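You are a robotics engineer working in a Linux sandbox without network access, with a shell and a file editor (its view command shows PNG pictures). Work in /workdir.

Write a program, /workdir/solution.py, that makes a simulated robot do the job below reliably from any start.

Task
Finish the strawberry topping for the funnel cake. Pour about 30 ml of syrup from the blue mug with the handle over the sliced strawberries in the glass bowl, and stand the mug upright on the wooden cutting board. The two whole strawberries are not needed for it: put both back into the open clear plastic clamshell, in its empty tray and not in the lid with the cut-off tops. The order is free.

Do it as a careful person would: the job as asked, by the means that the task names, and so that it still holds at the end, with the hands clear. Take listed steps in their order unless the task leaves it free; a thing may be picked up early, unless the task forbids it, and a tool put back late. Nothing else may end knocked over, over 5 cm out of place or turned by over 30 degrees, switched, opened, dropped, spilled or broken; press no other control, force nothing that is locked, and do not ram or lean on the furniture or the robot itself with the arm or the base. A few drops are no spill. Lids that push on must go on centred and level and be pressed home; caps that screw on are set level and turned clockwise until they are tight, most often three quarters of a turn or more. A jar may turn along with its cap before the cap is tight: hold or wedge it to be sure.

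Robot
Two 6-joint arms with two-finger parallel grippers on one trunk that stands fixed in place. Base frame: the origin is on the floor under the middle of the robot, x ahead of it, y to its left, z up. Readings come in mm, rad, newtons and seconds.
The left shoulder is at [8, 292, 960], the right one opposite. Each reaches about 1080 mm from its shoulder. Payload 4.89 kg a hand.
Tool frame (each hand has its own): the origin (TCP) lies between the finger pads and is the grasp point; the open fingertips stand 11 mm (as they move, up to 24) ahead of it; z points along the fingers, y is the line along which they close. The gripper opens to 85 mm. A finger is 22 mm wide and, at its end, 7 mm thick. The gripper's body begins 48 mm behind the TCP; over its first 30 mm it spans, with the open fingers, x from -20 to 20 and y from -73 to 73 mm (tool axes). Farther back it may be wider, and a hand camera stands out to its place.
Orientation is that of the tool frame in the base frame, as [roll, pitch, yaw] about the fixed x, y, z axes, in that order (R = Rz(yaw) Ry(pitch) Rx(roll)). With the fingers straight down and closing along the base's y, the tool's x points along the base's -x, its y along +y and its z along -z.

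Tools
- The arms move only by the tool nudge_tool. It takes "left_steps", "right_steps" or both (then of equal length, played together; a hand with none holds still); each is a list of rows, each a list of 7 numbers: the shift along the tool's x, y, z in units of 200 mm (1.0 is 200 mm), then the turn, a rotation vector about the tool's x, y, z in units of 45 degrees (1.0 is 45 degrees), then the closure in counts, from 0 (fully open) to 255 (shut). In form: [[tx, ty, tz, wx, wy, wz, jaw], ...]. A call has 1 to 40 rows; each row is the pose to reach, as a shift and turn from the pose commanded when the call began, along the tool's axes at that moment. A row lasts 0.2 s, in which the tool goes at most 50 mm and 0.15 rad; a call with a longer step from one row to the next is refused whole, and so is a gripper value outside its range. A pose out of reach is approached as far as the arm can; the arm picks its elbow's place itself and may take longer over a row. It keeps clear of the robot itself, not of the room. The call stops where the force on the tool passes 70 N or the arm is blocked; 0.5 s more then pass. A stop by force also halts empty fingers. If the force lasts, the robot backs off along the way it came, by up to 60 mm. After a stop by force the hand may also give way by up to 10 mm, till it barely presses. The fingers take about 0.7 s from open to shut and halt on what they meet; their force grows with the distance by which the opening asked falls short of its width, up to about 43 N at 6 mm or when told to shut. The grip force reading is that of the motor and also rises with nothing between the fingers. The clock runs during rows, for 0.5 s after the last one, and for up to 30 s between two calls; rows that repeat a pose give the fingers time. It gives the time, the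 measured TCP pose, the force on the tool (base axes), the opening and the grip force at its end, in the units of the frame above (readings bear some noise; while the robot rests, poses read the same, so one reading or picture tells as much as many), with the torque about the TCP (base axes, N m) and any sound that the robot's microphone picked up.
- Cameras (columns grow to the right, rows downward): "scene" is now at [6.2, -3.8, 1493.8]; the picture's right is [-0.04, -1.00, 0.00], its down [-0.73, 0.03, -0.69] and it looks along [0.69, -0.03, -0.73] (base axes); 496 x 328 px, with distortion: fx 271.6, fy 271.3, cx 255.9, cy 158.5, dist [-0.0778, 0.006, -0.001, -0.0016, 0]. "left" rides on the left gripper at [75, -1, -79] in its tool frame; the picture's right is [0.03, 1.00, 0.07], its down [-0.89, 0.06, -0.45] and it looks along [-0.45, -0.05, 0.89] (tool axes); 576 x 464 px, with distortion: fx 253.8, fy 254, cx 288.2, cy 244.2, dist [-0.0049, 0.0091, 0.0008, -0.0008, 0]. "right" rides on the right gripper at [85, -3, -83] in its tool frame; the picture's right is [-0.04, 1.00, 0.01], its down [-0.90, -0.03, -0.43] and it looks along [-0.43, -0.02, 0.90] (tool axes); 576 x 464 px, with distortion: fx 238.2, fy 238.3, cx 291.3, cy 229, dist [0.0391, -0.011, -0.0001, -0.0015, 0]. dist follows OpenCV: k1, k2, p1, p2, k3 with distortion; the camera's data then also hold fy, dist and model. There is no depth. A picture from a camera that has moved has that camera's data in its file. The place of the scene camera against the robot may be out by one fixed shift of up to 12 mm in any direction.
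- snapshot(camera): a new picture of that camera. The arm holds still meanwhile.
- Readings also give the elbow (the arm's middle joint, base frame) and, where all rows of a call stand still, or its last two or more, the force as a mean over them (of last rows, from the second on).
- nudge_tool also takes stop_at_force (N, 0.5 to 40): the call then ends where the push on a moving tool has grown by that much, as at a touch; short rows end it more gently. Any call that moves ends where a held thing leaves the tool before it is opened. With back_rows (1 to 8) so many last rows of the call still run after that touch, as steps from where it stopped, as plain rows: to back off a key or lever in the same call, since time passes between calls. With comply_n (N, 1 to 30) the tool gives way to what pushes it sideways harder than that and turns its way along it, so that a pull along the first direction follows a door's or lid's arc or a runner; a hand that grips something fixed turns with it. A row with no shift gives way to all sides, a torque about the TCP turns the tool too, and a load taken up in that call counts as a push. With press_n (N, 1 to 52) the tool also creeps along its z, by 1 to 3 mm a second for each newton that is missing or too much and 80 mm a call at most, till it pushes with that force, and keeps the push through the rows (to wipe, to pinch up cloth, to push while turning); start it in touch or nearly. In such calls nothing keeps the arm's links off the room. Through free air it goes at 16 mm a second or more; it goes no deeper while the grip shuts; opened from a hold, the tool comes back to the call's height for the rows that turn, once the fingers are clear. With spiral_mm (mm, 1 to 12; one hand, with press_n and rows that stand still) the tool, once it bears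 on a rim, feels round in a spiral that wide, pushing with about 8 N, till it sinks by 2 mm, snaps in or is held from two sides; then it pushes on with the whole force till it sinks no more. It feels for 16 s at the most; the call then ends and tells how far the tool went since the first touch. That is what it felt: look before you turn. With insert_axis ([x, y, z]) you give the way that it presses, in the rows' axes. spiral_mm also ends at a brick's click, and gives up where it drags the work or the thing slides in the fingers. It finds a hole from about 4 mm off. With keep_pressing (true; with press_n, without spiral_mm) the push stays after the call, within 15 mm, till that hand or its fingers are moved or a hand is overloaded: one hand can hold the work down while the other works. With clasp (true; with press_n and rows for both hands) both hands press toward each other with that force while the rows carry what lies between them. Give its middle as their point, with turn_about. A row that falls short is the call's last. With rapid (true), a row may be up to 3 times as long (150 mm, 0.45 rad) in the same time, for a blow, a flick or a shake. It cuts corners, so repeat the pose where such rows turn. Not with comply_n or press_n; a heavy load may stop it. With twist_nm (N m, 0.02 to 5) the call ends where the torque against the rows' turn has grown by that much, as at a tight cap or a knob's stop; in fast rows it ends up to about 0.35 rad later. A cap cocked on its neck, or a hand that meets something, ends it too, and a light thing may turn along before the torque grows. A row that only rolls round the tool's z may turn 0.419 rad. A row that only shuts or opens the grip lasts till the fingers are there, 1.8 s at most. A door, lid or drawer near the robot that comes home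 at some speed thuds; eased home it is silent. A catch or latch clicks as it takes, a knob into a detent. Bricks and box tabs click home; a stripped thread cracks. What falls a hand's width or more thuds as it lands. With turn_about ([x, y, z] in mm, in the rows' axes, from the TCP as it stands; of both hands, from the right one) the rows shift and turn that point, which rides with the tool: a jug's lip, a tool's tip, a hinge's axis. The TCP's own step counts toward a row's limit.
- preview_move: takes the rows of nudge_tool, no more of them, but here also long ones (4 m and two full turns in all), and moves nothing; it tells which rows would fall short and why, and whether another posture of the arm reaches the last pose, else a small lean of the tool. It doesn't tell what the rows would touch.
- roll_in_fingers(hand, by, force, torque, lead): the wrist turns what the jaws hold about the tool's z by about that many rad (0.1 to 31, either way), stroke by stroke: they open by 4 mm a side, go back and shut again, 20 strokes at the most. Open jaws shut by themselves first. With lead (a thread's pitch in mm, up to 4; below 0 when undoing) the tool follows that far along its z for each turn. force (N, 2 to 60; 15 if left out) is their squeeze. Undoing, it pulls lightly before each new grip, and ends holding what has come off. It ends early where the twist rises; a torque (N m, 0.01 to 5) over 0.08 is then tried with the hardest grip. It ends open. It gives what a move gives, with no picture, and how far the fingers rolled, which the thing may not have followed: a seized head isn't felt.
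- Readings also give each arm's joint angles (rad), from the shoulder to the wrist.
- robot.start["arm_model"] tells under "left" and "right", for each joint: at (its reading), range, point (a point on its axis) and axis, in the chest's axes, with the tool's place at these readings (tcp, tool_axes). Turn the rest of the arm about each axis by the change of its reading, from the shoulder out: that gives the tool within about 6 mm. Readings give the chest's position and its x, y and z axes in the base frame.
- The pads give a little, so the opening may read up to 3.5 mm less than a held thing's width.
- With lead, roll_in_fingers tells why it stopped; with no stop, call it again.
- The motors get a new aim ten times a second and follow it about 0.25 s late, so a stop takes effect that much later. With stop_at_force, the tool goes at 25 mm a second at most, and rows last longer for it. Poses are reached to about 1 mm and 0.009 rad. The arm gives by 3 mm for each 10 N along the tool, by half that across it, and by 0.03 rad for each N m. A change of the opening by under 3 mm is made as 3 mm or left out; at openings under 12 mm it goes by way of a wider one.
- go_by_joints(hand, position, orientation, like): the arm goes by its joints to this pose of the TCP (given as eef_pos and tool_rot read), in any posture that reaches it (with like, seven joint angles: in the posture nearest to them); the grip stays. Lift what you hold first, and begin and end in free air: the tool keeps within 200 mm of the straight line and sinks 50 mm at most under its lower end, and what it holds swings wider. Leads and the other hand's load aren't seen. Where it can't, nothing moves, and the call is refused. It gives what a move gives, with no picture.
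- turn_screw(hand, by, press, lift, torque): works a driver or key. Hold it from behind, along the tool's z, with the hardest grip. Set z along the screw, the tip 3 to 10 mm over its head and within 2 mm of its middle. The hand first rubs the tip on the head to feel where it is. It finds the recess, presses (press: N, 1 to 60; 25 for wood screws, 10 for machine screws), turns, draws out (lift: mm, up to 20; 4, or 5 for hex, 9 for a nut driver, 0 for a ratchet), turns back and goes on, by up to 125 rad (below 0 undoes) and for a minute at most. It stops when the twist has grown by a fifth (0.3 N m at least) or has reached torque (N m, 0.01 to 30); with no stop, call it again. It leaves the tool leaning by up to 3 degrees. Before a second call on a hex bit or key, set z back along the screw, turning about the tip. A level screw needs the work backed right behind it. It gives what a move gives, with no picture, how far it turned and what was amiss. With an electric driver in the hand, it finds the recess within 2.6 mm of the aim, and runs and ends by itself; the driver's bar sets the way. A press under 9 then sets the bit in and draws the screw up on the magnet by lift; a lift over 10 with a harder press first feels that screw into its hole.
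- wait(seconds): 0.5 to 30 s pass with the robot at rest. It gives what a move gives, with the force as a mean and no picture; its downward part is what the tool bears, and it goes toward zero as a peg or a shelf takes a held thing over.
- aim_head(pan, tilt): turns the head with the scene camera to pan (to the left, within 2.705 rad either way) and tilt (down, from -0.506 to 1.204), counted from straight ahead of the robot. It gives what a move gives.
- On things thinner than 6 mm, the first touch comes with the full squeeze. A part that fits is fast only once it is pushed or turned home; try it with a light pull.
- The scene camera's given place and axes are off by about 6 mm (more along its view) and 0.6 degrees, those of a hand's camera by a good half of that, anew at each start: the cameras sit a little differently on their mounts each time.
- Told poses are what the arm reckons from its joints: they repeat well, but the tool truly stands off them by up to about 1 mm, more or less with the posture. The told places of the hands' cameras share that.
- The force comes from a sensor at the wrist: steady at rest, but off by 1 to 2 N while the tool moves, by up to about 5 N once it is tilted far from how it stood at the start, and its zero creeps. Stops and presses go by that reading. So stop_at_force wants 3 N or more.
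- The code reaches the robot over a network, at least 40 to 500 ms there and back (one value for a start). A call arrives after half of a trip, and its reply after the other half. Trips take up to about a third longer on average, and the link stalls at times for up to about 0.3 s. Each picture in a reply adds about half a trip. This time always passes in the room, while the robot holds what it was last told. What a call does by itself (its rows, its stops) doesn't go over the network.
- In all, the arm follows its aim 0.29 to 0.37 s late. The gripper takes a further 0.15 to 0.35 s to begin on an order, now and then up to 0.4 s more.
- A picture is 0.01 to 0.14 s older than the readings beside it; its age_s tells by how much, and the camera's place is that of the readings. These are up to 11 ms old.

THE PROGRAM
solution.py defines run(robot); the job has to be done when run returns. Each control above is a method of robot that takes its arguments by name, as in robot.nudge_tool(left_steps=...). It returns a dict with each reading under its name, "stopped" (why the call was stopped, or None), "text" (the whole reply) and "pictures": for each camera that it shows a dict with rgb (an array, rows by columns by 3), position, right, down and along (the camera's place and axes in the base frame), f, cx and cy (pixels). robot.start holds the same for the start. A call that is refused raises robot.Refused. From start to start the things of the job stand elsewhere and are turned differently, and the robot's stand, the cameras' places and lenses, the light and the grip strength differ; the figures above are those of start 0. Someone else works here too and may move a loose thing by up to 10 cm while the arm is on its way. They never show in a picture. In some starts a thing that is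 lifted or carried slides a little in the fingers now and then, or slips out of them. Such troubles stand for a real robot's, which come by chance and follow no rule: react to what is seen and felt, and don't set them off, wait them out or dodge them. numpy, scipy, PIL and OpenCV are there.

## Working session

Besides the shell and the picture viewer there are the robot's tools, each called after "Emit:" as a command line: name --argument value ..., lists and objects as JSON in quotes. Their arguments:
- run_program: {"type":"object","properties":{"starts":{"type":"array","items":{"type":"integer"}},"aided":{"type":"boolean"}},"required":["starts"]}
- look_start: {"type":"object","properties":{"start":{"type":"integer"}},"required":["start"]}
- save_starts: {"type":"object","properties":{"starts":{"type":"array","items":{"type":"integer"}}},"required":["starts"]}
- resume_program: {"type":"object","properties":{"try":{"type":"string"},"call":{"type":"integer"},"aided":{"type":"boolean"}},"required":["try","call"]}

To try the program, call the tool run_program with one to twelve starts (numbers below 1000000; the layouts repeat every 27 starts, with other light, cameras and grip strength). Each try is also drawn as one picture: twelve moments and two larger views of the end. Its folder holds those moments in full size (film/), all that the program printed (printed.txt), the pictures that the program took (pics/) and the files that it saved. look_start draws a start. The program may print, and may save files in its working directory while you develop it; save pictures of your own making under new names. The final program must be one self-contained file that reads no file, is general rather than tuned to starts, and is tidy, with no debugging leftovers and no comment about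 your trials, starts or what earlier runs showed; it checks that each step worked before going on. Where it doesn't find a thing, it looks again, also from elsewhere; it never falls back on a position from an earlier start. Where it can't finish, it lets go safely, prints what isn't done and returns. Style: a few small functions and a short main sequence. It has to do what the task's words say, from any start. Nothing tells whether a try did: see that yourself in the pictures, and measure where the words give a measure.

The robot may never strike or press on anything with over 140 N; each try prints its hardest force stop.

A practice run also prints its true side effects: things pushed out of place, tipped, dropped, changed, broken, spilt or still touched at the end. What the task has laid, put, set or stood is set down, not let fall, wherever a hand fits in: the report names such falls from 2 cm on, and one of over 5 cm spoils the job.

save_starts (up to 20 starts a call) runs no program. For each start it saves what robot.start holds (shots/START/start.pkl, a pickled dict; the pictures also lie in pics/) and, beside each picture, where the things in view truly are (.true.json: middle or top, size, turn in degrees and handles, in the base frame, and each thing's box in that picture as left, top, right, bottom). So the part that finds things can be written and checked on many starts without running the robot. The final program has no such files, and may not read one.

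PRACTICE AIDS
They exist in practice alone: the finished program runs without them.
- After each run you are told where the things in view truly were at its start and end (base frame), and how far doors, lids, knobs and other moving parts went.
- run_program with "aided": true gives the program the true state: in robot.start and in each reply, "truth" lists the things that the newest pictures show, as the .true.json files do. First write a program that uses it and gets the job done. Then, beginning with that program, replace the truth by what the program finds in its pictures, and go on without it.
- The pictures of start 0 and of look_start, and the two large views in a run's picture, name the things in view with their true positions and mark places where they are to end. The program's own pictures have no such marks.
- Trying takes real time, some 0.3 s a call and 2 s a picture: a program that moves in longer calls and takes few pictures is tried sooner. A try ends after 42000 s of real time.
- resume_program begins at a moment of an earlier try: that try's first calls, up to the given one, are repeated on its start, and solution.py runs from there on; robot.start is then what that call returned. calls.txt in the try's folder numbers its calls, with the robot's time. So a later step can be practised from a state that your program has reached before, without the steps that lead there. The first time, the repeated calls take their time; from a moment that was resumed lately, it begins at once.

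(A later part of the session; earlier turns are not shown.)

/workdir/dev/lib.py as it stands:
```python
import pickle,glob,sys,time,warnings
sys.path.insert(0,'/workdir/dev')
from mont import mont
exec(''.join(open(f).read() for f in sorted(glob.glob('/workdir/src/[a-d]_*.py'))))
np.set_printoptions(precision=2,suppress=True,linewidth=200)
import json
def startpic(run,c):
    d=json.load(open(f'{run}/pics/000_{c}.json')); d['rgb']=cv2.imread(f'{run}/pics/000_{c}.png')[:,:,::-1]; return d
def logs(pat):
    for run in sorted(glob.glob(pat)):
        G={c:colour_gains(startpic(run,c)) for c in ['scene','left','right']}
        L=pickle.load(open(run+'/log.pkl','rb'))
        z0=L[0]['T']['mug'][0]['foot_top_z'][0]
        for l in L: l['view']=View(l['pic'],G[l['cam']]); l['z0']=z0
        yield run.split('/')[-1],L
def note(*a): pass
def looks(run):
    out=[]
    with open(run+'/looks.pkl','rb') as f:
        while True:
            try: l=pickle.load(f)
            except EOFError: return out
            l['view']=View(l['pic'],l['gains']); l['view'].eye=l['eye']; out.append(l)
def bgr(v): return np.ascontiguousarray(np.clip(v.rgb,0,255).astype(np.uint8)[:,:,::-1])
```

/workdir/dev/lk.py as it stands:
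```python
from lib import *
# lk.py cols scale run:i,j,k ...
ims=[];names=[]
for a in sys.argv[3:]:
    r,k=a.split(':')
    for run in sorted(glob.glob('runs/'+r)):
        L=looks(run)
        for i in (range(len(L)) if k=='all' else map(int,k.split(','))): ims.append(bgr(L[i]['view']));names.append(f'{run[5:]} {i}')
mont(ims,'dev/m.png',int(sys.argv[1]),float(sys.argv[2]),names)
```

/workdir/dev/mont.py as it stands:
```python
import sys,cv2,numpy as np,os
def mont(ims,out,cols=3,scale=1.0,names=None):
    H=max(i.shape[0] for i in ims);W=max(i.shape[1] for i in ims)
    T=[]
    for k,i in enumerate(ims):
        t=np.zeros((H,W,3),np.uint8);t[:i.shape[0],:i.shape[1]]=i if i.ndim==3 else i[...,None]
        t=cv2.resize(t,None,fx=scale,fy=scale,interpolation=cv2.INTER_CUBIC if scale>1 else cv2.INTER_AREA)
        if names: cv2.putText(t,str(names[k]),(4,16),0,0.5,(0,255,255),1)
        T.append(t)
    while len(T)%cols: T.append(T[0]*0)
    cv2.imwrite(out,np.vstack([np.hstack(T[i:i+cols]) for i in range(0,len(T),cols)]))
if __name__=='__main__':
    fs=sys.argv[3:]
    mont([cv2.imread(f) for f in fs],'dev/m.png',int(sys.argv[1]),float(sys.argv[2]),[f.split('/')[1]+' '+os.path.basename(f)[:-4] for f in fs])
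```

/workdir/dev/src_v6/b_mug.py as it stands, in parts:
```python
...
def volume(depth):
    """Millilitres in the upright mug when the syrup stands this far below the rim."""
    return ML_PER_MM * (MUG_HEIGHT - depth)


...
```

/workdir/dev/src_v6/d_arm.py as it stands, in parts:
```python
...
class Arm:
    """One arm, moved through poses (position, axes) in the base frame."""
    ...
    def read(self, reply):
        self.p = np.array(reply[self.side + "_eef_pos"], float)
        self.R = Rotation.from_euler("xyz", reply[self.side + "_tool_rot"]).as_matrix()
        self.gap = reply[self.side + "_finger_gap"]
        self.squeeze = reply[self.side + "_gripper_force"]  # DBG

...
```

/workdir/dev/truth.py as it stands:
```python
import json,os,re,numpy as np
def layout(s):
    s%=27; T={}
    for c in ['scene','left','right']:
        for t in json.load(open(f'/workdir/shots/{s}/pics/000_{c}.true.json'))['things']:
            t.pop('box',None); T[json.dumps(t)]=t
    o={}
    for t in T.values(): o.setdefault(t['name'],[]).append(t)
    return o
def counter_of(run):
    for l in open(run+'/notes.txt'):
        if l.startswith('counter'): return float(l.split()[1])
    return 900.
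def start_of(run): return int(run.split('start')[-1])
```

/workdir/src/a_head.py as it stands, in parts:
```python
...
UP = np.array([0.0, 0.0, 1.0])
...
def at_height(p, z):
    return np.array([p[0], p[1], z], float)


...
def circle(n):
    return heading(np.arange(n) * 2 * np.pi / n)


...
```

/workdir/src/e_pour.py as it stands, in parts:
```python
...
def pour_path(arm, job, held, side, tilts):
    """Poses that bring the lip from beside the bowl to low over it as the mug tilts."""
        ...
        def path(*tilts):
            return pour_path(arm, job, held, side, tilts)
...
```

Emit:
run_program --starts '[219,220,224,229,230,231,232,243,244,245,248,253]'

```text
start 219: the program ran to its end; ended at 250 s after 242 calls; force stops 0; side effects: none; picture: runs/031_start219/film.png
truly, at the start (base frame, mm): mug middle [446.0, -458.0, 950.0], turned -139.0 degrees; glass bowl middle [772.0, -117.0, 946.0], turned -95.0 degrees; cutting board top [683.0, -138.0, 920.0], turned -95.0 degrees; strawberry middle [494.0, 22.0, 915.0], turned -95.0 degrees; strawberry clamshell middle [1097.0, 326.0, 921.0], turned -50.0 degrees; strawberry middle [574.0, 364.0, 923.0], turned 0.0 degrees
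truly, at the end (base frame, mm): mug middle [659.0, -246.0, 968.0], turned -110.0 degrees; glass bowl middle [772.0, -116.0, 946.0], turned -95.0 degrees; cutting board top [683.0, -138.0, 920.0], turned -95.0 degrees; strawberry middle [1117.0, 307.0, 918.0], turned 88.0 degrees; strawberry clamshell middle [1097.0, 326.0, 921.0], turned -50.0 degrees; strawberry middle [1054.0, 316.0, 917.0], turned -124.0 degrees; teaspoon middle [592.0, -481.0, 909.0], turned 22.0 degrees
truly, parts that move: top utensil unit drawer slides from 0 (shut) to 475 (open) mm: 0 at the start, 0 to 0 on the way, 0 at the end; scraps tub lid turns from 0 (shut) to 108 (open) degrees: -0 at the start, -0 to -0 on the way, -0 at the end; clamshell lid turns from 0 (shut) to 180 (open) degrees: 180 at the start, 180 to 180 on the way, 180 at the end; left island cupboard door turns from 0 (shut) to 108 (open) degrees: 0 at the start, 0 to 0 on the way, 0 at the end; top cutlery unit drawer slides from 0 (shut) to 475 (open) mm: 0 at the start, 0 to 0 on the way, 0 at the end; second cutlery unit drawer slides from 0 (shut) to 475 (open) mm: 0 at the start, 0 to 0 on the way, 0 at the end; second utensil unit drawer slides from 0 (shut) to 475 (open) mm: 0 at the start, 0 to 0 on the way, 0 at the end
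Both strawberries lie in the tray.
Poured 34 ml; the mug stands on the board.

start 220: the program ran to its end; ended at 286 s after 274 calls; force stops 0; side effects: none; picture: runs/031_start220/film.png
truly, at the start (base frame, mm): mug middle [519.0, -262.0, 941.0], turned 169.0 degrees; glass bowl middle [819.0, -244.0, 936.0], turned -95.0 degrees; cutting board top [730.0, -265.0, 911.0], turned -95.0 degrees; strawberry middle [542.0, -104.0, 906.0], turned -95.0 degrees; strawberry clamshell middle [927.0, 220.0, 912.0], turned -133.0 degrees; strawberry middle [473.0, 27.0, 914.0], turned 144.0 degrees
truly, at the end (base frame, mm): mug middle [718.0, -327.0, 959.0], turned 63.0 degrees; glass bowl middle [819.0, -244.0, 936.0], turned -95.0 degrees; cutting board top [730.0, -265.0, 911.0], turned -95.0 degrees; strawberry middle [927.0, 226.0, 907.0], turned 67.0 degrees; strawberry clamshell middle [927.0, 220.0, 912.0], turned -133.0 degrees; strawberry middle [981.0, 200.0, 908.0], turned -14.0 degrees
truly, parts that move: clamshell lid turns from 0 (shut) to 180 (open) degrees: 180 at the start, 180 to 180 on the way, 180 at the end
Both strawberries lie in the tray.
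Trouble: only 2 ml are poured so far
Poured 28 ml; the mug stands on the board.

start 224: the program ran to its end; ended at 344 s after 271 calls; force stops 0; side effects: none; picture: runs/031_start224/film.png
truly, at the start (base frame, mm): mug middle [605.0, -447.0, 952.0], turned -27.0 degrees; glass bowl middle [868.0, -143.0, 948.0], turned -93.0 degrees; cutting board top [780.0, -168.0, 922.0], turned -93.0 degrees; strawberry middle [586.0, -13.0, 917.0], turned -93.0 degrees; strawberry clamshell middle [945.0, 225.0, 923.0], turned 10.0 degrees; strawberry middle [723.0, 133.0, 925.0], turned -145.0 degrees
truly, at the end (base frame, mm): mug middle [779.0, -251.0, 970.0], turned 48.0 degrees; glass bowl middle [868.0, -142.0, 948.0], turned -93.0 degrees; cutting board top [780.0, -168.0, 922.0], turned -93.0 degrees; strawberry middle [941.0, 175.0, 922.0], turned 102.0 degrees; strawberry clamshell middle [945.0, 225.0, 923.0], turned 10.0 degrees; strawberry middle [970.0, 226.0, 919.0], turned 24.0 degrees
truly, parts that move: top utensil unit drawer slides from 0 (shut) to 475 (open) mm: 0 at the start, 0 to 0 on the way, 0 at the end; clamshell lid turns from 0 (shut) to 180 (open) degrees: 180 at the start, 180 to 180 on the way, 180 at the end; top cutlery unit drawer slides from 0 (shut) to 475 (open) mm: 0 at the start, 0 to 0 on the way, 0 at the end; left island cupboard door turns from 0 (shut) to 108 (open) degrees: 0 at the start, 0 to 0 on the way, 0 at the end; scraps tub lid turns from 0 (shut) to 108 (open) degrees: -0 at the start, -0 to -0 on the way, -0 at the end; second cutlery unit drawer slides from 0 (shut) to 475 (open) mm: 0 at the start, 0 to 0 on the way, 0 at the end; second utensil unit drawer slides from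 0 (shut) to 475 (open) mm: 0 at the start, 0 to 0 on the way, 0 at the end
Both strawberries lie in the tray.
Trouble: the mug slid in the fingers
Poured 33 ml; the mug stands on the board.

start 229: the program ran to its end; ended at 281 s after 246 calls; force stops 0; side effects: none; picture: runs/031_start229/film.png
truly, at the start (base frame, mm): mug middle [574.0, -522.0, 954.0], turned -138.0 degrees; glass bowl middle [840.0, -111.0, 949.0], turned -84.0 degrees; cutting board top [756.0, -149.0, 924.0], turned -84.0 degrees; strawberry middle [541.0, -26.0, 919.0], turned -84.0 degrees; strawberry clamshell middle [894.0, 346.0, 925.0], turned 25.0 degrees; strawberry middle [485.0, 242.0, 927.0], turned -176.0 degrees
truly, at the end (base frame, mm): mug middle [751.0, -258.0, 972.0], turned -105.0 degrees; glass bowl middle [840.0, -111.0, 949.0], turned -84.0 degrees; cutting board top [756.0, -149.0, 924.0], turned -84.0 degrees; strawberry middle [889.0, 346.0, 921.0], turned 82.0 degrees; strawberry clamshell middle [894.0, 346.0, 925.0], turned 25.0 degrees; strawberry middle [939.0, 305.0, 920.0], turned -53.0 degrees
truly, parts that move: top utensil unit drawer slides from 0 (shut) to 475 (open) mm: 0 at the start, 0 to 0 on the way, 0 at the end; clamshell lid turns from 0 (shut) to 180 (open) degrees: 180 at the start, 180 to 180 on the way, 180 at the end; top cutlery unit drawer slides from 0 (shut) to 475 (open) mm: 0 at the start, 0 to 0 on the way, 0 at the end; second cutlery unit drawer slides from 0 (shut) to 475 (open) mm: 0 at the start, 0 to 0 on the way, 0 at the end; scraps tub lid turns from 0 (shut) to 108 (open) degrees: -0 at the start, -0 to -0 on the way, -0 at the end; scraps tub handle turns from -138 (shut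) to 138 (open) degrees: -138 at the start, -138 to -138 on the way, -138 at the end; left island cupboard door turns from 0 (shut) to 108 (open) degrees: 0 at the start, 0 to 0 on the way, 0 at the end; second utensil unit drawer slides from 0 (shut) to 475 (open) mm: 0 at the start, 0 to 0 on the way, 0 at the end
Both strawberries lie in the tray.
Poured 30 ml; the mug stands on the board.

start 230: the program ran to its end; ended at 295 s after 230 calls; force stops 0; side effects: none; picture: runs/031_start230/film.png
truly, at the start (base frame, mm): mug middle [427.0, -270.0, 950.0], turned 134.0 degrees; glass bowl middle [757.0, -97.0, 946.0], turned -87.0 degrees; cutting board top [672.0, -131.0, 921.0], turned -87.0 degrees; strawberry middle [463.0, 2.0, 915.0], turned -87.0 degrees; strawberry clamshell middle [1011.0, 304.0, 921.0], turned -24.0 degrees; strawberry middle [494.0, 205.0, 924.0], turned 134.0 degrees; strawberry slice middle [725.0, -139.0, 967.0], turned -118.0 degrees; strawberry slice middle [716.0, -97.0, 960.0], turned 3.0 degrees; strawberry slice middle [726.0, -80.0, 959.0], turned 160.0 degrees; strawberry slice middle [748.0, -132.0, 961.0], turned 14.0 degrees; strawberry slice middle [741.0, -99.0, 957.0], turned 2.0 degrees; strawberry slice middle [754.0, -93.0, 962.0], turned -79.0 degrees; strawberry slice middle [739.0, -65.0, 953.0], turned -44.0 degrees; strawberry slice middle [756.0, -70.0, 959.0], turned 113.0 degrees; strawberry slice middle [768.0, -129.0, 958.0], turned -29.0 degrees; strawberry slice middle [773.0, -106.0, 962.0], turned 130.0 degrees
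truly, at the end (base frame, mm): mug middle [671.0, -210.0, 968.0], turned 69.0 degrees; glass bowl middle [757.0, -98.0, 946.0], turned -87.0 degrees; cutting board top [672.0, -131.0, 921.0], turned -87.0 degrees; strawberry middle [1007.0, 270.0, 917.0], turned 77.0 degrees; strawberry clamshell middle [1011.0, 304.0, 921.0], turned -24.0 degrees; strawberry middle [988.0, 327.0, 917.0], turned -6.0 degrees; teaspoon middle [641.0, -552.0, 910.0], turned -24.0 degrees
truly, parts that move: scraps tub lid turns from 0 (shut) to 108 (open) degrees: -0 at the start, -0 to -0 on the way, -0 at the end; clamshell lid turns from 0 (shut) to 180 (open) degrees: 180 at the start, 180 to 180 on the way, 180 at the end; second cutlery unit drawer slides from 0 (shut) to 475 (open) mm: 0 at the start, 0 to 0 on the way, 0 at the end; scraps tub handle turns from -138 (shut) to 138 (open) degrees: -138 at the start, -138 to -138 on the way, -138 at the end
Both strawberries lie in the tray.
Poured 32 ml; the mug stands on the board.

start 231: the program ran to its end; ended at 232 s after 226 calls; force stops 0; side effects: none; picture: runs/031_start231/film.png
truly, at the start (base frame, mm): mug middle [464.0, -487.0, 955.0], turned -179.0 degrees; glass bowl middle [820.0, -184.0, 951.0], turned -89.0 degrees; cutting board top [734.0, -214.0, 925.0], turned -89.0 degrees; strawberry middle [530.0, -72.0, 920.0], turned -89.0 degrees; strawberry clamshell middle [828.0, 155.0, 926.0], turned 93.0 degrees; strawberry middle [463.0, 103.0, 928.0], turned 83.0 degrees
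truly, at the end (base frame, mm): mug middle [711.0, -320.0, 973.0], turned -151.0 degrees; glass bowl middle [820.0, -183.0, 951.0], turned -89.0 degrees; cutting board top [734.0, -214.0, 925.0], turned -89.0 degrees; strawberry middle [832.0, 155.0, 922.0], turned 72.0 degrees; strawberry clamshell middle [828.0, 155.0, 926.0], turned 94.0 degrees; strawberry middle [882.0, 147.0, 924.0], turned 148.0 degrees
truly, parts that move: top utensil unit drawer slides from 0 (shut) to 475 (open) mm: 0 at the start, 0 to 0 on the way, 0 at the end; clamshell lid turns from 0 (shut) to 180 (open) degrees: 180 at the start, 180 to 180 on the way, 180 at the end; left island cupboard door turns from 0 (shut) to 108 (open) degrees: 0 at the start, 0 to 0 on the way, 0 at the end
Both strawberries lie in the tray.
Poured 30 ml; the mug stands on the board.

start 232: the program ran to its end; ended at 262 s after 243 calls; force stops 0; side effects: none; picture: runs/031_start232/film.png
truly, at the start (base frame, mm): mug middle [637.0, -161.0, 945.0], turned -55.0 degrees; glass bowl middle [898.0, -70.0, 940.0], turned -84.0 degrees; cutting board top [815.0, -108.0, 915.0], turned -84.0 degrees; strawberry middle [599.0, 15.0, 910.0], turned -84.0 degrees; strawberry clamshell middle [979.0, 404.0, 916.0], turned 139.0 degrees; strawberry middle [791.0, 231.0, 918.0], turned -3.0 degrees
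truly, at the end (base frame, mm): mug middle [823.0, -219.0, 963.0], turned -62.0 degrees; glass bowl middle [898.0, -69.0, 940.0], turned -84.0 degrees; cutting board top [815.0, -108.0, 915.0], turned -84.0 degrees; strawberry middle [1001.0, 427.0, 912.0], turned 92.0 degrees; strawberry clamshell middle [979.0, 404.0, 916.0], turned 139.0 degrees; strawberry middle [984.0, 375.0, 913.0], turned 157.0 degrees
truly, parts that move: clamshell lid turns from 0 (shut) to 180 (open) degrees: 178.9 at the start, 178.7 to 178.9 on the way, 178.7 at the end; scraps tub lid turns from 0 (shut) to 108 (open) degrees: -0 at the start, -0 to -0 on the way, -0 at the end; top cutlery unit drawer slides from 0 (shut) to 475 (open) mm: 0 at the start, 0 to 0 on the way, 0 at the end; scraps tub handle turns from -138 (shut) to 138 (open) degrees: -138 at the start, -138 to -138 on the way, -138 at the end
Both strawberries lie in the tray.
Poured 29 ml; the mug stands on the board.

start 243: the program ran to its end; ended at 271 s after 244 calls; force stops 0; side effects: slice was pushed out of place; slice was pushed out of place; slice was pushed out of place; slice was pushed out of place; slice was pushed out of place; slice was pushed out of place; picture: runs/031_start243/film.png
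truly, at the start (base frame, mm): mug middle [547.0, -404.0, 950.0], turned -129.0 degrees; glass bowl middle [888.0, -92.0, 946.0], turned -89.0 degrees; cutting board top [802.0, -123.0, 920.0], turned -89.0 degrees; strawberry middle [598.0, 18.0, 915.0], turned -89.0 degrees; strawberry clamshell middle [1086.0, 354.0, 921.0], turned 104.0 degrees; strawberry middle [588.0, 357.0, 923.0], turned 79.0 degrees
truly, at the end (base frame, mm): mug middle [794.0, -236.0, 968.0], turned -109.0 degrees; glass bowl middle [888.0, -92.0, 946.0], turned -89.0 degrees; cutting board top [802.0, -123.0, 920.0], turned -89.0 degrees; strawberry middle [1106.0, 323.0, 918.0], turned -175.0 degrees; strawberry clamshell middle [1085.0, 353.0, 921.0], turned 104.0 degrees; strawberry middle [1023.0, 358.0, 916.0], turned -106.0 degrees
truly, parts that move: top utensil unit drawer slides from 0 (shut) to 475 (open) mm: 0 at the start, 0 to 0 on the way, 0 at the end; clamshell lid turns from 0 (shut) to 180 (open) degrees: 178.8 at the start, 178.8 to 179 on the way, 179 at the end; left island cupboard door turns from 0 (shut) to 108 (open) degrees: 0 at the start, 0 to 0 on the way, 0 at the end; scraps tub lid turns from 0 (shut) to 108 (open) degrees: -0 at the start, -0 to -0 on the way, -0 at the end; top cutlery unit drawer slides from 0 (shut) to 475 (open) mm: 0 at the start, 0 to 0 on the way, 0 at the end; second cutlery unit drawer slides from 0 (shut) to 475 (open) mm: 0 at the start, 0 to 0 on the way, 0 at the end
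Both strawberries lie in the tray.
Poured 29 ml; the mug stands on the board.

start 244: the program ran to its end; ended at 312 s after 248 calls; force stops 0; side effects: none; picture: runs/031_start244/film.png
truly, at the start (base frame, mm): mug middle [634.0, -481.0, 939.0], turned -90.0 degrees; glass bowl middle [863.0, -68.0, 935.0], turned -87.0 degrees; cutting board top [778.0, -102.0, 910.0], turned -87.0 degrees; strawberry middle [569.0, 32.0, 904.0], turned -87.0 degrees; strawberry clamshell middle [688.0, 274.0, 910.0], turned 116.0 degrees; strawberry middle [407.0, 223.0, 913.0], turned -158.0 degrees; strawberry slice middle [831.0, -110.0, 956.0], turned -118.0 degrees; strawberry slice middle [822.0, -68.0, 949.0], turned 3.0 degrees; strawberry slice middle [854.0, -103.0, 950.0], turned 13.0 degrees; strawberry slice middle [832.0, -51.0, 947.0], turned 160.0 degrees; strawberry slice middle [847.0, -70.0, 946.0], turned 2.0 degrees
truly, at the end (base frame, mm): mug middle [785.0, -217.0, 957.0], turned -62.0 degrees; glass bowl middle [863.0, -68.0, 935.0], turned -87.0 degrees; cutting board top [778.0, -102.0, 910.0], turned -87.0 degrees; strawberry middle [710.0, 270.0, 910.0], turned 89.0 degrees; strawberry clamshell middle [688.0, 274.0, 910.0], turned 116.0 degrees; strawberry middle [676.0, 245.0, 906.0], turned -11.0 degrees; strawberry top middle [562.0, 382.0, 904.0], turned 99.0 degrees; strawberry top middle [587.0, 390.0, 913.0], turned 81.0 degrees
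truly, parts that move: kitchen scale tare button slides from 0 (shut) to 2 (open) mm: -0 at the start, -0 to -0 on the way, -0 at the end; top utensil unit drawer slides from 0 (shut) to 475 (open) mm: 0 at the start, 0 to 0 on the way, 0 at the end; clamshell lid turns from 0 (shut) to 180 (open) degrees: 180 at the start, 180 to 180 on the way, 180 at the end; second utensil unit drawer slides from 0 (shut) to 475 (open) mm: 0 at the start, 0 to 0 on the way, 0 at the end
Both strawberries lie in the tray.
Poured 28 ml; the mug stands on the board.

start 245: the program ran to its end; ended at 326 s after 239 calls; force stops 0; side effects: none; picture: runs/031_start245/film.png
truly, at the start (base frame, mm): mug middle [414.0, -450.0, 944.0], turned 93.0 degrees; glass bowl middle [796.0, -201.0, 940.0], turned -97.0 degrees; cutting board top [706.0, -221.0, 914.0], turned -97.0 degrees; strawberry middle [522.0, -54.0, 909.0], turned -97.0 degrees; strawberry clamshell middle [1033.0, 179.0, 915.0], turned 19.0 degrees; strawberry middle [525.0, 52.0, 917.0], turned 3.0 degrees
truly, at the end (base frame, mm): mug middle [693.0, -283.0, 962.0], turned 61.0 degrees; glass bowl middle [796.0, -201.0, 940.0], turned -97.0 degrees; cutting board top [706.0, -221.0, 914.0], turned -97.0 degrees; strawberry middle [1033.0, 209.0, 911.0], turned 69.0 degrees; strawberry clamshell middle [1032.0, 179.0, 915.0], turned 19.0 degrees; strawberry middle [1013.0, 159.0, 911.0], turned -41.0 degrees
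truly, parts that move: top utensil unit drawer slides from 0 (shut) to 475 (open) mm: 0 at the start, 0 to 0 on the way, 0 at the end; scraps tub lid turns from 0 (shut) to 108 (open) degrees: -0 at the start, -0 to -0 on the way, -0 at the end; top cutlery unit drawer slides from 0 (shut) to 475 (open) mm: 0 at the start, 0 to 0 on the way, 0 at the end; clamshell lid turns from 0 (shut) to 180 (open) degrees: 180 at the start, 180 to 180 on the way, 180 at the end; left island cupboard door turns from 0 (shut) to 108 (open) degrees: 0 at the start, 0 to 0 on the way, 0 at the end
Both strawberries lie in the tray.
Poured 28 ml; the mug stands on the board.

start 248: the program ran to its end; ended at 280 s after 226 calls; force stops 0; side effects: none; picture: runs/031_start248/film.png
truly, at the start (base frame, mm): mug middle [448.0, -424.0, 956.0], turned 157.0 degrees; glass bowl middle [817.0, -209.0, 952.0], turned -97.0 degrees; cutting board top [727.0, -228.0, 926.0], turned -97.0 degrees; strawberry middle [544.0, -61.0, 921.0], turned -97.0 degrees; strawberry clamshell middle [759.0, 226.0, 928.0], turned 116.0 degrees; strawberry middle [520.0, 148.0, 929.0], turned 56.0 degrees; strawberry top middle [660.0, 284.0, 919.0], turned 96.0 degrees; strawberry top middle [634.0, 337.0, 918.0], turned 95.0 degrees; strawberry top middle [659.0, 343.0, 930.0], turned 79.0 degrees; strawberry top middle [679.0, 318.0, 919.0], turned 99.0 degrees; strawberry top middle [716.0, 308.0, 920.0], turned 107.0 degrees; clamshell lid middle [704.0, 341.0, 923.0], turned to 180.0 degrees (shut 0.0, open 180.0); strawberry top middle [695.0, 355.0, 920.0], turned 84.0 degrees; strawberry top middle [718.0, 339.0, 916.0], turned 162.0 degrees
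truly, at the end (base frame, mm): mug middle [692.0, -333.0, 974.0], turned -149.0 degrees; glass bowl middle [817.0, -209.0, 952.0], turned -97.0 degrees; cutting board top [727.0, -228.0, 926.0], turned -97.0 degrees; strawberry middle [755.0, 227.0, 923.0], turned 74.0 degrees; strawberry clamshell middle [759.0, 226.0, 927.0], turned 116.0 degrees; strawberry middle [825.0, 233.0, 924.0], turned 124.0 degrees; teaspoon middle [674.0, -552.0, 915.0], turned -27.0 degrees
truly, parts that move: clamshell lid turns from 0 (shut) to 180 (open) degrees: 180 at the start, 179.2 to 180 on the way, 179.2 at the end; top utensil unit drawer slides from 0 (shut) to 475 (open) mm: 0 at the start, 0 to 0 on the way, 0 at the end
Both strawberries lie in the tray.
Poured 32 ml; the mug stands on the board.

start 253: the program ran to its end; ended at 267 s after 256 calls; force stops 0; side effects: none; picture: runs/031_start253/film.png
truly, at the start (base frame, mm): mug middle [626.0, -268.0, 956.0], turned -54.0 degrees; glass bowl middle [909.0, -23.0, 952.0], turned -85.0 degrees; cutting board top [824.0, -60.0, 927.0], turned -85.0 degrees; strawberry middle [611.0, 67.0, 921.0], turned -85.0 degrees; strawberry clamshell middle [1095.0, 403.0, 927.0], turned -116.0 degrees; strawberry middle [514.0, 328.0, 929.0], turned 106.0 degrees
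truly, at the end (base frame, mm): mug middle [838.0, -175.0, 974.0], turned -53.0 degrees; glass bowl middle [909.0, -23.0, 952.0], turned -85.0 degrees; cutting board top [824.0, -60.0, 927.0], turned -85.0 degrees; strawberry middle [1122.0, 377.0, 926.0], turned -123.0 degrees; strawberry clamshell middle [1095.0, 403.0, 927.0], turned -116.0 degrees; strawberry middle [1031.0, 402.0, 926.0], turned 61.0 degrees
truly, parts that move: kitchen scale tare button slides from 0 (shut) to 2 (open) mm: -0 at the start, -0 to -0 on the way, -0 at the end; clamshell lid turns from 0 (shut) to 180 (open) degrees: 180 at the start, 180 to 180 on the way, 180 at the end; scraps tub handle turns from -138 (shut) to 138 (open) degrees: -138 at the start, -138 to -138 on the way, -138 at the end; top cutlery unit drawer slides from 0 (shut) to 475 (open) mm: 0 at the start, 0 to 0 on the way, 0 at the end; second cutlery unit drawer slides from 0 (shut) to 475 (open) mm: 0 at the start, 0 to 0 on the way, 0 at the end; top utensil unit drawer slides from 0 (shut) to 475 (open) mm: 0 at the start, 0 to 0 on the way, 0 at the end
Both strawberries lie in the tray.
Poured 30 ml; the mug stands on the board.
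```

```bash
cd /workdir; cat dev/t39.py; cat dev/t37.py; cat dev/x3.py; python3 dev/t39.py 'runs/031*'; tail -n 2 runs/031_start243/notes.txt | cut -c1-200
```

```text
from lib import *
from truth import *
# view after the mug was first stood on the board
ims=[];names=[]
for run in sorted(sum((glob.glob(a) for a in sys.argv[1:]),[])):
    try: L=looks(run)
    except Exception: continue
    T=layout(start_of(run)); z=counter_of(run)
    bowl=at_height(T['glass bowl'][0]['centre'],z+25); t0=None; opened=False; got=None
    for l in open(run+'/notes.txt'):
        t=l.split('@')[1].split('s')[0] if '@' in l else '0'
        if l.startswith('bowl at') and t0 is None: t0=float(t)
        if t0 is not None and l.startswith('right jaw'): opened=True
        if l.startswith('LOOK') and opened: got=int(l.split()[1]),float(t)-t0; break
    if not got: continue
    v=L[got[0]]['view']; g=grid(bowl,170,1.7)[::-1,::-1]
    im=np.stack([np.nan_to_num(v.sample(v.rgb[...,c],g)) for c in (2,1,0)],-1).clip(0,255).astype(np.uint8)
    ims.append(np.ascontiguousarray(im));names.append(f'{run[5:]} +{got[1]:.0f}')
mont(ims,'dev/m.png',8,1.0,names)
from lib import *
# last view that shows the bowl after pouring, and last view of the tray, for each run
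ims=[];names=[]
def crop(v,c,half):
    g=grid(c,half,half/120)[::-1,::-1]
    im=np.stack([np.nan_to_num(v.sample(v.rgb[...,k],g)) for k in (2,1,0)],-1)
    return np.ascontiguousarray((im*1.3).clip(0,255).astype(np.uint8))
def vec(l): return np.array(l.split('[')[1].split(']')[0].split(),float)
for run in sorted(glob.glob(sys.argv[1])):
    L=looks(run); after=False; ks=[]
    for l in open(run+'/notes.txt'):
        if l.startswith('LOOK'):
            k=int(l.split()[1])
            if after: ks.append(k)
        if l.startswith('bowl at'): after=True
        elif l.startswith('bowl') and not after: bowl=vec(l)-15*UP
        if l.startswith('tray ['): tray=vec(l); kt=k
    ims.append(crop(L[kt]['view'],tray+15*UP,150)); names.append(run[9:])
    ks=[k for k in ks if 40<L[k]['view'].pixels(bowl)[0]<536 and 40<L[k]['view'].pixels(bowl)[1]<330]
    ims.append(crop(L[ks[-1]]['view'],bowl,120)); names.append(f'{ks[-1]}/{len(L)-1}')
mont(ims,'dev/m.png',6,1.0,names)

def pack_berries(arm, job):
    """(skipped)"""
def feel_counter(arm, spot):
    return [t['foot_top_z'][0] for t in arm.robot.start['truth'] if t['name'] == 'mug'][0]
def pour(arm, job, held):
    x = [t['centre'][0] for t in arm.robot.start['truth'] if t['name'] == 'mug'][0]
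    M = {547: 'A', 634: 'A', 414: 'A', 519: 'B', 495: 'B', 560: 'B', 605: 'C', 473: 'C'}
    mode = M[min(M, key=lambda k: abs(k - x))]
    brim = brim_tilt(job.syrup)
    ready, tilt = brim - 0.15, brim_tilt(job.full - (18 if mode == 'C' else 30)) + 0.01
    def path(*tilts): return pour_path(arm, job, held, np.radians(58), tilts)
    def snap(a):
        note('SNAP', mode, (a - brim) / (tilt - brim)); arm.look()
    arm.follow(path(*np.linspace(0, ready, 16))); snap(ready)
    arm.follow(path(*np.arange(ready, brim - 0.03, 0.015))); snap(brim - 0.03)
    t0 = _now[0]
    T = np.arange(brim - 0.03, tilt, POUR_STEP) if mode == 'A' else np.linspace(brim - 0.03, tilt, 9)
    for k in range(0, len(T), 3):
        arm.follow(path(*T[k:k + 3])); snap(T[k:k + 3][-1])
    t1 = _now[0]
    while _now[0] < t1 + 5:
        arm.read(arm.robot.wait(seconds=0.5)); snap(tilt)
    arm.follow(path(*np.arange(tilt, ready, -0.04), ready))
    while _now[0] < t0 + 38:
        arm.read(arm.robot.wait(seconds=0.5)); snap(ready)
    arm.follow(path(*np.linspace(ready, 0, 16)))
    note('POURED', job.full - volume(see_mug(arm, arm.p + arm.R @ held.top)[0].depth))
    raise Enough
right at [ 400.8 -600.9 1249.2] err [ 0.8 -0.9 -0.8] 85.1 0.0 [-0.845, -0.265, 0.0, 1.524, 1.258, 1.567, 0.494] [0.4, 0.1, -0.2] None @271s/67min
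END @271s/67min
```

View /workdir/dev/m.png

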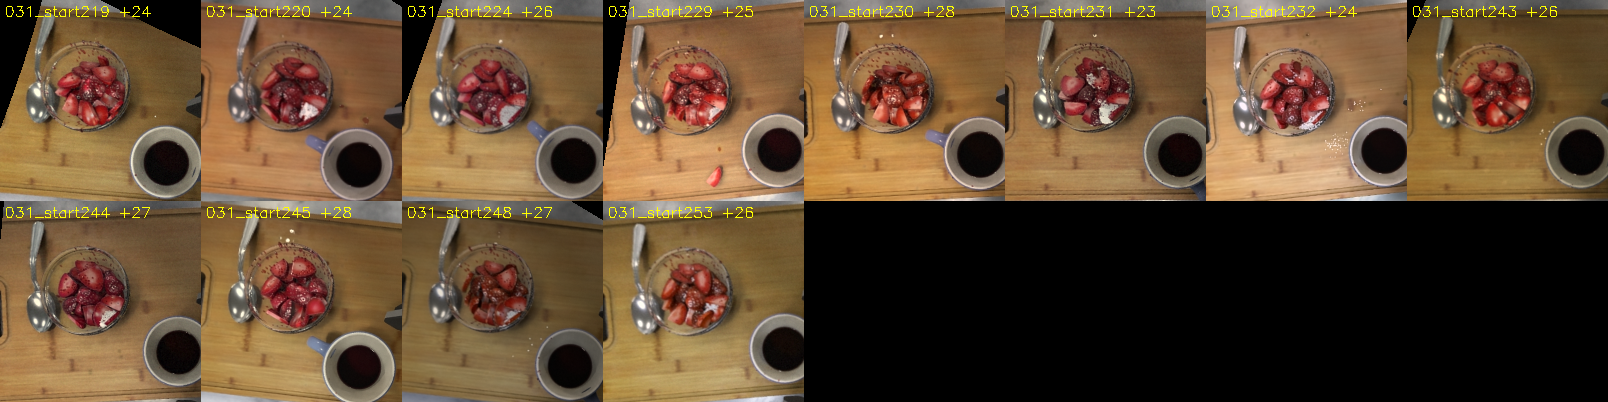

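```bash
cd /workdir && cat dev/t40.py; python3 dev/t40.py 2>&1 | cut -c1-260; for d in runs/031*; do echo "$d $(sed -n '/^bowl at/,$p' $d/notes.txt | grep -o '@.*' | uniq | tr '\n' ' ' | sed 's/min//g; s/@//g' | cut -c1-200)"; done
```

```text
from lib import *
ims=[];names=[]
for run in sorted(glob.glob(sys.argv[1])):
    L=looks(run); S=[]; pend=None; poured=''
    for l in open(run+'/notes.txt'):
        w=l.split()
        if w[0]=='SNAP': pend=(w[1],float(w[2]),float(w[3][1:].split('s')[0]))
        if w[0]=='LOOK' and pend: S.append((int(w[1]),)+pend); pend=None
        if w[0]=='POURED': poured=w[1]
    o=[];prev=None
    for k,m,f,t in S:
        T=L[k]['truth']; b=np.array([t_['centre'] for t_ in T if t_['name']=='glass bowl'][0])
        P=np.array([t_['centre'] for t_ in T if 'slice' in t_['name']])-b
        if prev is not None:
            d=np.sort(np.linalg.norm(P[:,None]-prev[None],axis=2).min(1))
            o.append((f'[{f:.1f}]' if f!=pf else '')+f'{d[:8].mean():.1f}'+('!' if apart(P,[0,0]).max()>62 else ''))
        prev=P;pf=f
    print(run[9:],m,poured,f'{S[-1][3]-S[1][3]:.0f}s',*o)
    for k in (S[1][0],S[len(S)//2][0],len(L)-1):
        v=L[k]['view']; g=grid(b,150,1.3)[::-1,::-1]
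        im=np.stack([np.nan_to_num(v.sample(v.rgb[...,c],g)) for c in (2,1,0)],-1).clip(0,255).astype(np.uint8)
        ims.append(np.ascontiguousarray(im));names.append(f'{run[9:]} {m} {k}')
mont(ims,'dev/m.png',6,1.0,names)
Traceback (most recent call last):
  File "/workdir/dev/t40.py", line 3, in <module>
    for run in sorted(glob.glob(sys.argv[1])):
                                ~~~~~~~~^^^
IndexError: list index out of range
runs/031_start219 222s/36 226s/38 230s/42 235s/50 237s/51 240s/53 242s/55 244s/57 246s/58 246s/59 250s/61 
runs/031_start220 259s/43 263s/45 266s/50 272s/58 273s/59 276s/61 279s/63 280s/64 282s/65 283s/66 286s/67 
runs/031_start224 313s/52 318s/55 322s/61 327s/67 327s/68 329s/69 332s/71 335s/72 336s/73 338s/74 339s/75 343s/78 
runs/031_start229 251s/40 256s/43 259s/48 265s/56 266s/57 269s/59 272s/61 273s/62 275s/63 276s/64 280s/66 
runs/031_start230 263s/44 268s/46 272s/52 278s/60 280s/62 283s/64 286s/66 288s/68 290s/69 291s/70 295s/72 
runs/031_start231 205s/32 209s/34 212s/38 218s/44 218s/45 219s/45 222s/48 224s/49 226s/51 228s/52 228s/53 232s/56 
runs/031_start232 234s/36 238s/38 241s/42 247s/50 248s/51 251s/53 254s/56 255s/57 257s/58 258s/59 262s/61 
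runs/031_start243 241s/40 246s/42 249s/47 255s/55 256s/57 260s/60 262s/62 264s/63 266s/64 267s/65 271s/67 
runs/031_start244 280s/44 285s/47 288s/53 294s/61 296s/62 299s/65 301s/67 303s/68 305s/69 307s/71 311s/74 
runs/031_start245 293s/48 298s/51 302s/56 308s/64 310s/65 314s/67 316s/69 318s/70 320s/71 321s/72 326s/74 
runs/031_start248 250s/39 255s/42 258s/47 264s/55 264s/56 266s/57 269s/59 272s/61 274s/62 276s/64 277s/64 277s/65 280s/66 
runs/031_start253 236s/39 241s/41 244s/46 251s/54 252s/56 255s/59 258s/61 260s/62 262s/63 262s/64 267s/66 
```

```bash
cd /workdir && python3 dev/t40.py 'runs/027*' 2>&1 | cut -c1-330; python3 - <<'EOF'
import sys; sys.path.insert(0,'dev')
from lib import *
L=looks('runs/027_start190')
for k in (16,len(L)-2):
    T=L[k]['truth']; b=np.array([t['centre'] for t in T if t['name']=='glass bowl'][0])
    print(k,b)
    for t in T:
        if 'slice' in t['name']: print('  ',np.array(t['centre'])-b,t['size'],t.get('yaw'),t.get('tilt'))
EOF
python3 dev/lk.py 3 0.9 027_start190:15,20,23,26,30,-2
```

```text
start189 A 36.15 38s [-0.3]0.0 [-0.2]0.0 [-0.1]0.0 [-0.1]0.0 [0.0]0.0 [0.1]0.0 [0.2]0.0 [0.3]0.0 [0.4]0.0 [0.5]0.0 [0.6]4.4 [0.7]3.5 [0.8]2.8 [0.8]1.8 [0.9]1.9 [1.0]1.0 [1.0]0.8 0.5 0.0 0.0 [-1.5]0.0 0.0 0.0 0.0 0.0
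start190 A 37.02 39s [-0.3]0.0 [-0.2]0.0 [-0.1]0.0 [-0.1]0.0 [0.0]0.0 [0.1]0.0 [0.2]0.0 [0.3]0.0 [0.4]0.0 [0.5]0.0 [0.6]0.9 [0.7]5.7 [0.8]5.1 [0.9]3.8 [1.0]2.9 [1.0]1.4 [1.0]0.8 0.9 0.0 0.6 [-1.6]2.8 0.4 0.8 1.3 0.2 0.6 0.0 0.0
start191 A 28.62 39s [-0.3]0.0 [-0.3]0.0 [-0.2]0.0 [-0.1]0.0 [0.0]0.0 [0.1]0.0 [0.2]0.0 [0.3]0.0 [0.4]0.0 [0.5]0.0 [0.6]3.9 [0.7]3.7 [0.8]3.1 [0.9]1.6 [1.0]2.7 1.8 1.3 1.6 2.8 [-1.6]2.7 0.0 0.0 0.0 0.0 0.0 0.0 0.0
start193 B 37.06 38s [-0.3]0.0 [0.0]0.1 [0.5]0.1 [1.0]4.6 2.2 1.5 0.7 1.8 [-1.6]3.7 0.9 1.4 0.9 0.2 0.3 0.6 0.6 0.5 0.0 0.0 0.0 0.0 0.0 0.0 0.0 0.0
start195 B 34.76 39s [-0.3]0.0 [0.0]0.0 [0.5]0.1 [1.0]6.9 4.7 3.5 3.9 [-1.6]0.0 0.0 0.0 0.0 0.0 0.0 0.0 0.0 0.0 0.0 0.0 0.0 0.0 0.0
start196 B 28.93 39s [-0.3]0.0 [0.0]0.0 [0.5]0.0 [1.0]1.5 4.7 2.2 2.1 0.9 [-1.7]3.1 1.1 3.2 0.6 0.2 0.1 0.2 0.0 0.0 0.0 0.0 0.0 0.0 0.0 0.0 0.0 0.0 0.0 0.1 0.1 0.0 0.1
start197 C 17.5 39s [-0.5]0.0 [-0.1]0.0 [0.4]0.0 [1.0]0.0 0.8 4.7 5.6 2.4 1.7 [-2.6]1.5 1.0 1.0 1.1 1.2 3.3 1.6 1.9 0.8 0.7 1.0 0.4 0.2 1.0 0.9 0.2 0.2 0.4 0.8 0.2 0.6 0.2 0.4
start198 C 19.96 38s [-0.5]0.0 [-0.1]0.0 [0.4]0.0 [1.0]0.0 3.3 3.2 0.0 0.1 [-2.5]6.4 2.3 1.1 1.2 1.6 1.5 0.9 0.9 3.1 2.7 1.3 1.0 1.1 0.6 0.7 0.8 0.6 0.7
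16 [863. -68. 935.]
   [ 11. -32.  12.] [29.0, 26.0, 9.0] -29.0 23
47 [863. -69. 935.]
   [ 24. -17.   3.] [33.0, 33.0, 6.0] 135.0 56
   [ 15. -36.   1.] [29.0, 26.0, 9.0] -21.0 157
   [36.  9.  4.] [28.0, 28.0, 9.0] -24.0 17
   [ 2. -9. 10.] [31.0, 29.0, 8.0] -6.0 63
   [ -3. -28.   4.] [14.0, 23.0, 5.0] 2.0 4
   [33. -1.  0.] [34.0, 33.0, 6.0] -146.0 17
   [ -2. -30.  -1.] [21.0, 32.0, 6.0] 9.0 4
   [-1. -4.  3.] [29.0, 28.0, 9.0] 159.0 40
   [22. 31.  6.] [33.0, 34.0, 6.0] 25.0 22
   [24. 32. 12.] [29.0, 26.0, 6.0] 147.0 22
```

View /workdir/dev/m.png

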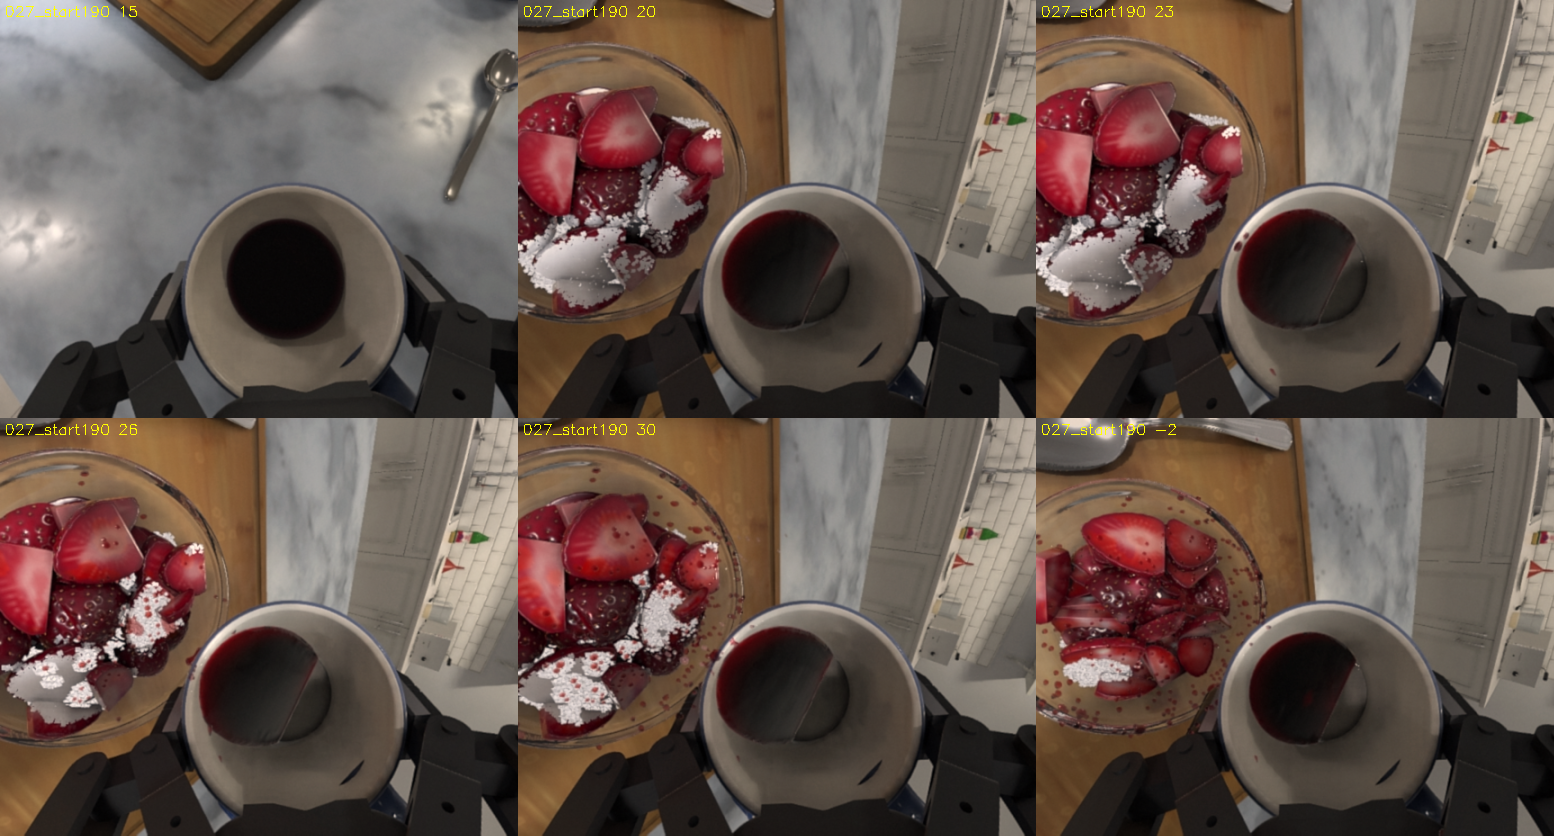

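```bash
cd /workdir && cat > dev/t53.py <<'EOF'
from lib import *
from truth import *
exec(open('src/e_pour.py').read())
S=pickle.load(open(sorted(glob.glob('shots/*/start.pkl'))[0],'rb'))
arm=Arm.__new__(Arm); arm.base=np.array(S['arm_model']['right']['point'][0],float); arm.inward=1
corners=np.array([[11,46,13],[11,50,-20],[14,66,-35],[20,73,-48],[20,73,-78],[38,40,-90]])
edge=np.concatenate([np.linspace(a,b,10) for a,b in zip(corners,corners[1:])])
hand=np.concatenate([edge*[x,y,1] for x in (-1,0,1) for y in (-1,1)])
for run in sorted(glob.glob(sys.argv[1])):
    N=open(run+'/notes.txt').read().splitlines(); L=looks(run)
    k=[i for i,l in enumerate(N) if l.startswith('bowl at')][0]; w=N[k].split()
    side,brim,tilt=float(w[4]),np.radians(float(w[6])),np.radians(float(w[8]))
    vec=lambda l: np.array(l.split('[')[1].split(']')[0].split(),float)
    i=max(i for i in range(k) if N[i].startswith('fit_mug')); l=L[int(N[i-1].split()[1])]
    held=SimpleNamespace(top=(vec(N[i])-l['p'])@l['R'],level=np.eye(3)); ax=UP@l['R']
    job=SimpleNamespace(bowl=vec(N[i+2]),syrup=volume(float(N[i].split(']')[2].split()[0])))
    z=counter_of(run); true=at_height(layout(start_of(run))['glass bowl'][0]['centre'],z+68.5)
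    rim=true+63*circle(180)
    u=np.cross(ax,[0,1,0]); u/=np.linalg.norm(u); v=np.cross(ax,u); c=circle(60)
    mug=np.concatenate([held.top-h*ax+39*(c[:,:1]*u+c[:,1:2]*v) for h in np.linspace(0,95,20)])
    P=pour_path(arm,job,held,side,np.linspace(0,tilt,30))
    dm=[np.linalg.norm((p+mug@R.T)[:,None]-rim,axis=2).min() for p,R in P]
    dh=[np.linalg.norm((p+hand@R.T)[:,None]-rim,axis=2).min() for p,R in P]
    p,R=P[-1]; M=p+mug@R.T
    print(run[5:],'bowl err',job.bowl-true,'mug %.0f hand %.0f'%(min(dm),min(dh)),'lip',M[:60][M[:60,2].argmin()]-true,'lowest %.0f'%((M[:,2]).min()-true[2]))
EOF
python3 dev/t53.py 'runs/031*'
```

```text
031_start219 bowl err [-0.1  5.6 -0.5] mug 5 hand 23 lip [ 9.73 -5.79 39.54] lowest -3
031_start220 bowl err [-2.8  6.8 -0.5] mug 4 hand 26 lip [ 5.04 -6.25 39.45] lowest -3
031_start224 bowl err [-5.3  7.  -0.5] mug 2 hand 25 lip [ 3.75 -5.08 39.52] lowest -4
031_start229 bowl err [ 1.   2.6 -0.5] mug 8 hand 22 lip [10.64 -9.23 39.45] lowest 3
031_start230 bowl err [-0.1  5.5 -0.5] mug 5 hand 24 lip [10.08 -5.58 40.32] lowest -6
031_start231 bowl err [-2.5  4.3 -0.5] mug 6 hand 23 lip [ 6.14 -8.07 39.52] lowest 3
031_start232 bowl err [-5.2  5.3 -0.5] mug 2 hand 24 lip [ 4.5  -6.09 39.59] lowest -6
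031_start243 bowl err [-3.9 15.5 -0.5] mug 1 hand 30 lip [ 5.73  4.   40.46] lowest -6
031_start244 bowl err [-4.   6.1 -0.5] mug 4 hand 24 lip [ 5.97 -5.18 39.54] lowest 3
031_start245 bowl err [-4.   8.  -0.5] mug 3 hand 25 lip [ 4.55 -4.41 39.53] lowest 4
031_start248 bowl err [-4.3  4.1 -0.5] mug 5 hand 22 lip [ 4.07 -8.62 39.46] lowest 1
031_start253 bowl err [-1.2 -0.4 -0.5] mug 9 hand 25 lip [  8.99 -11.55  39.51] lowest -1
```

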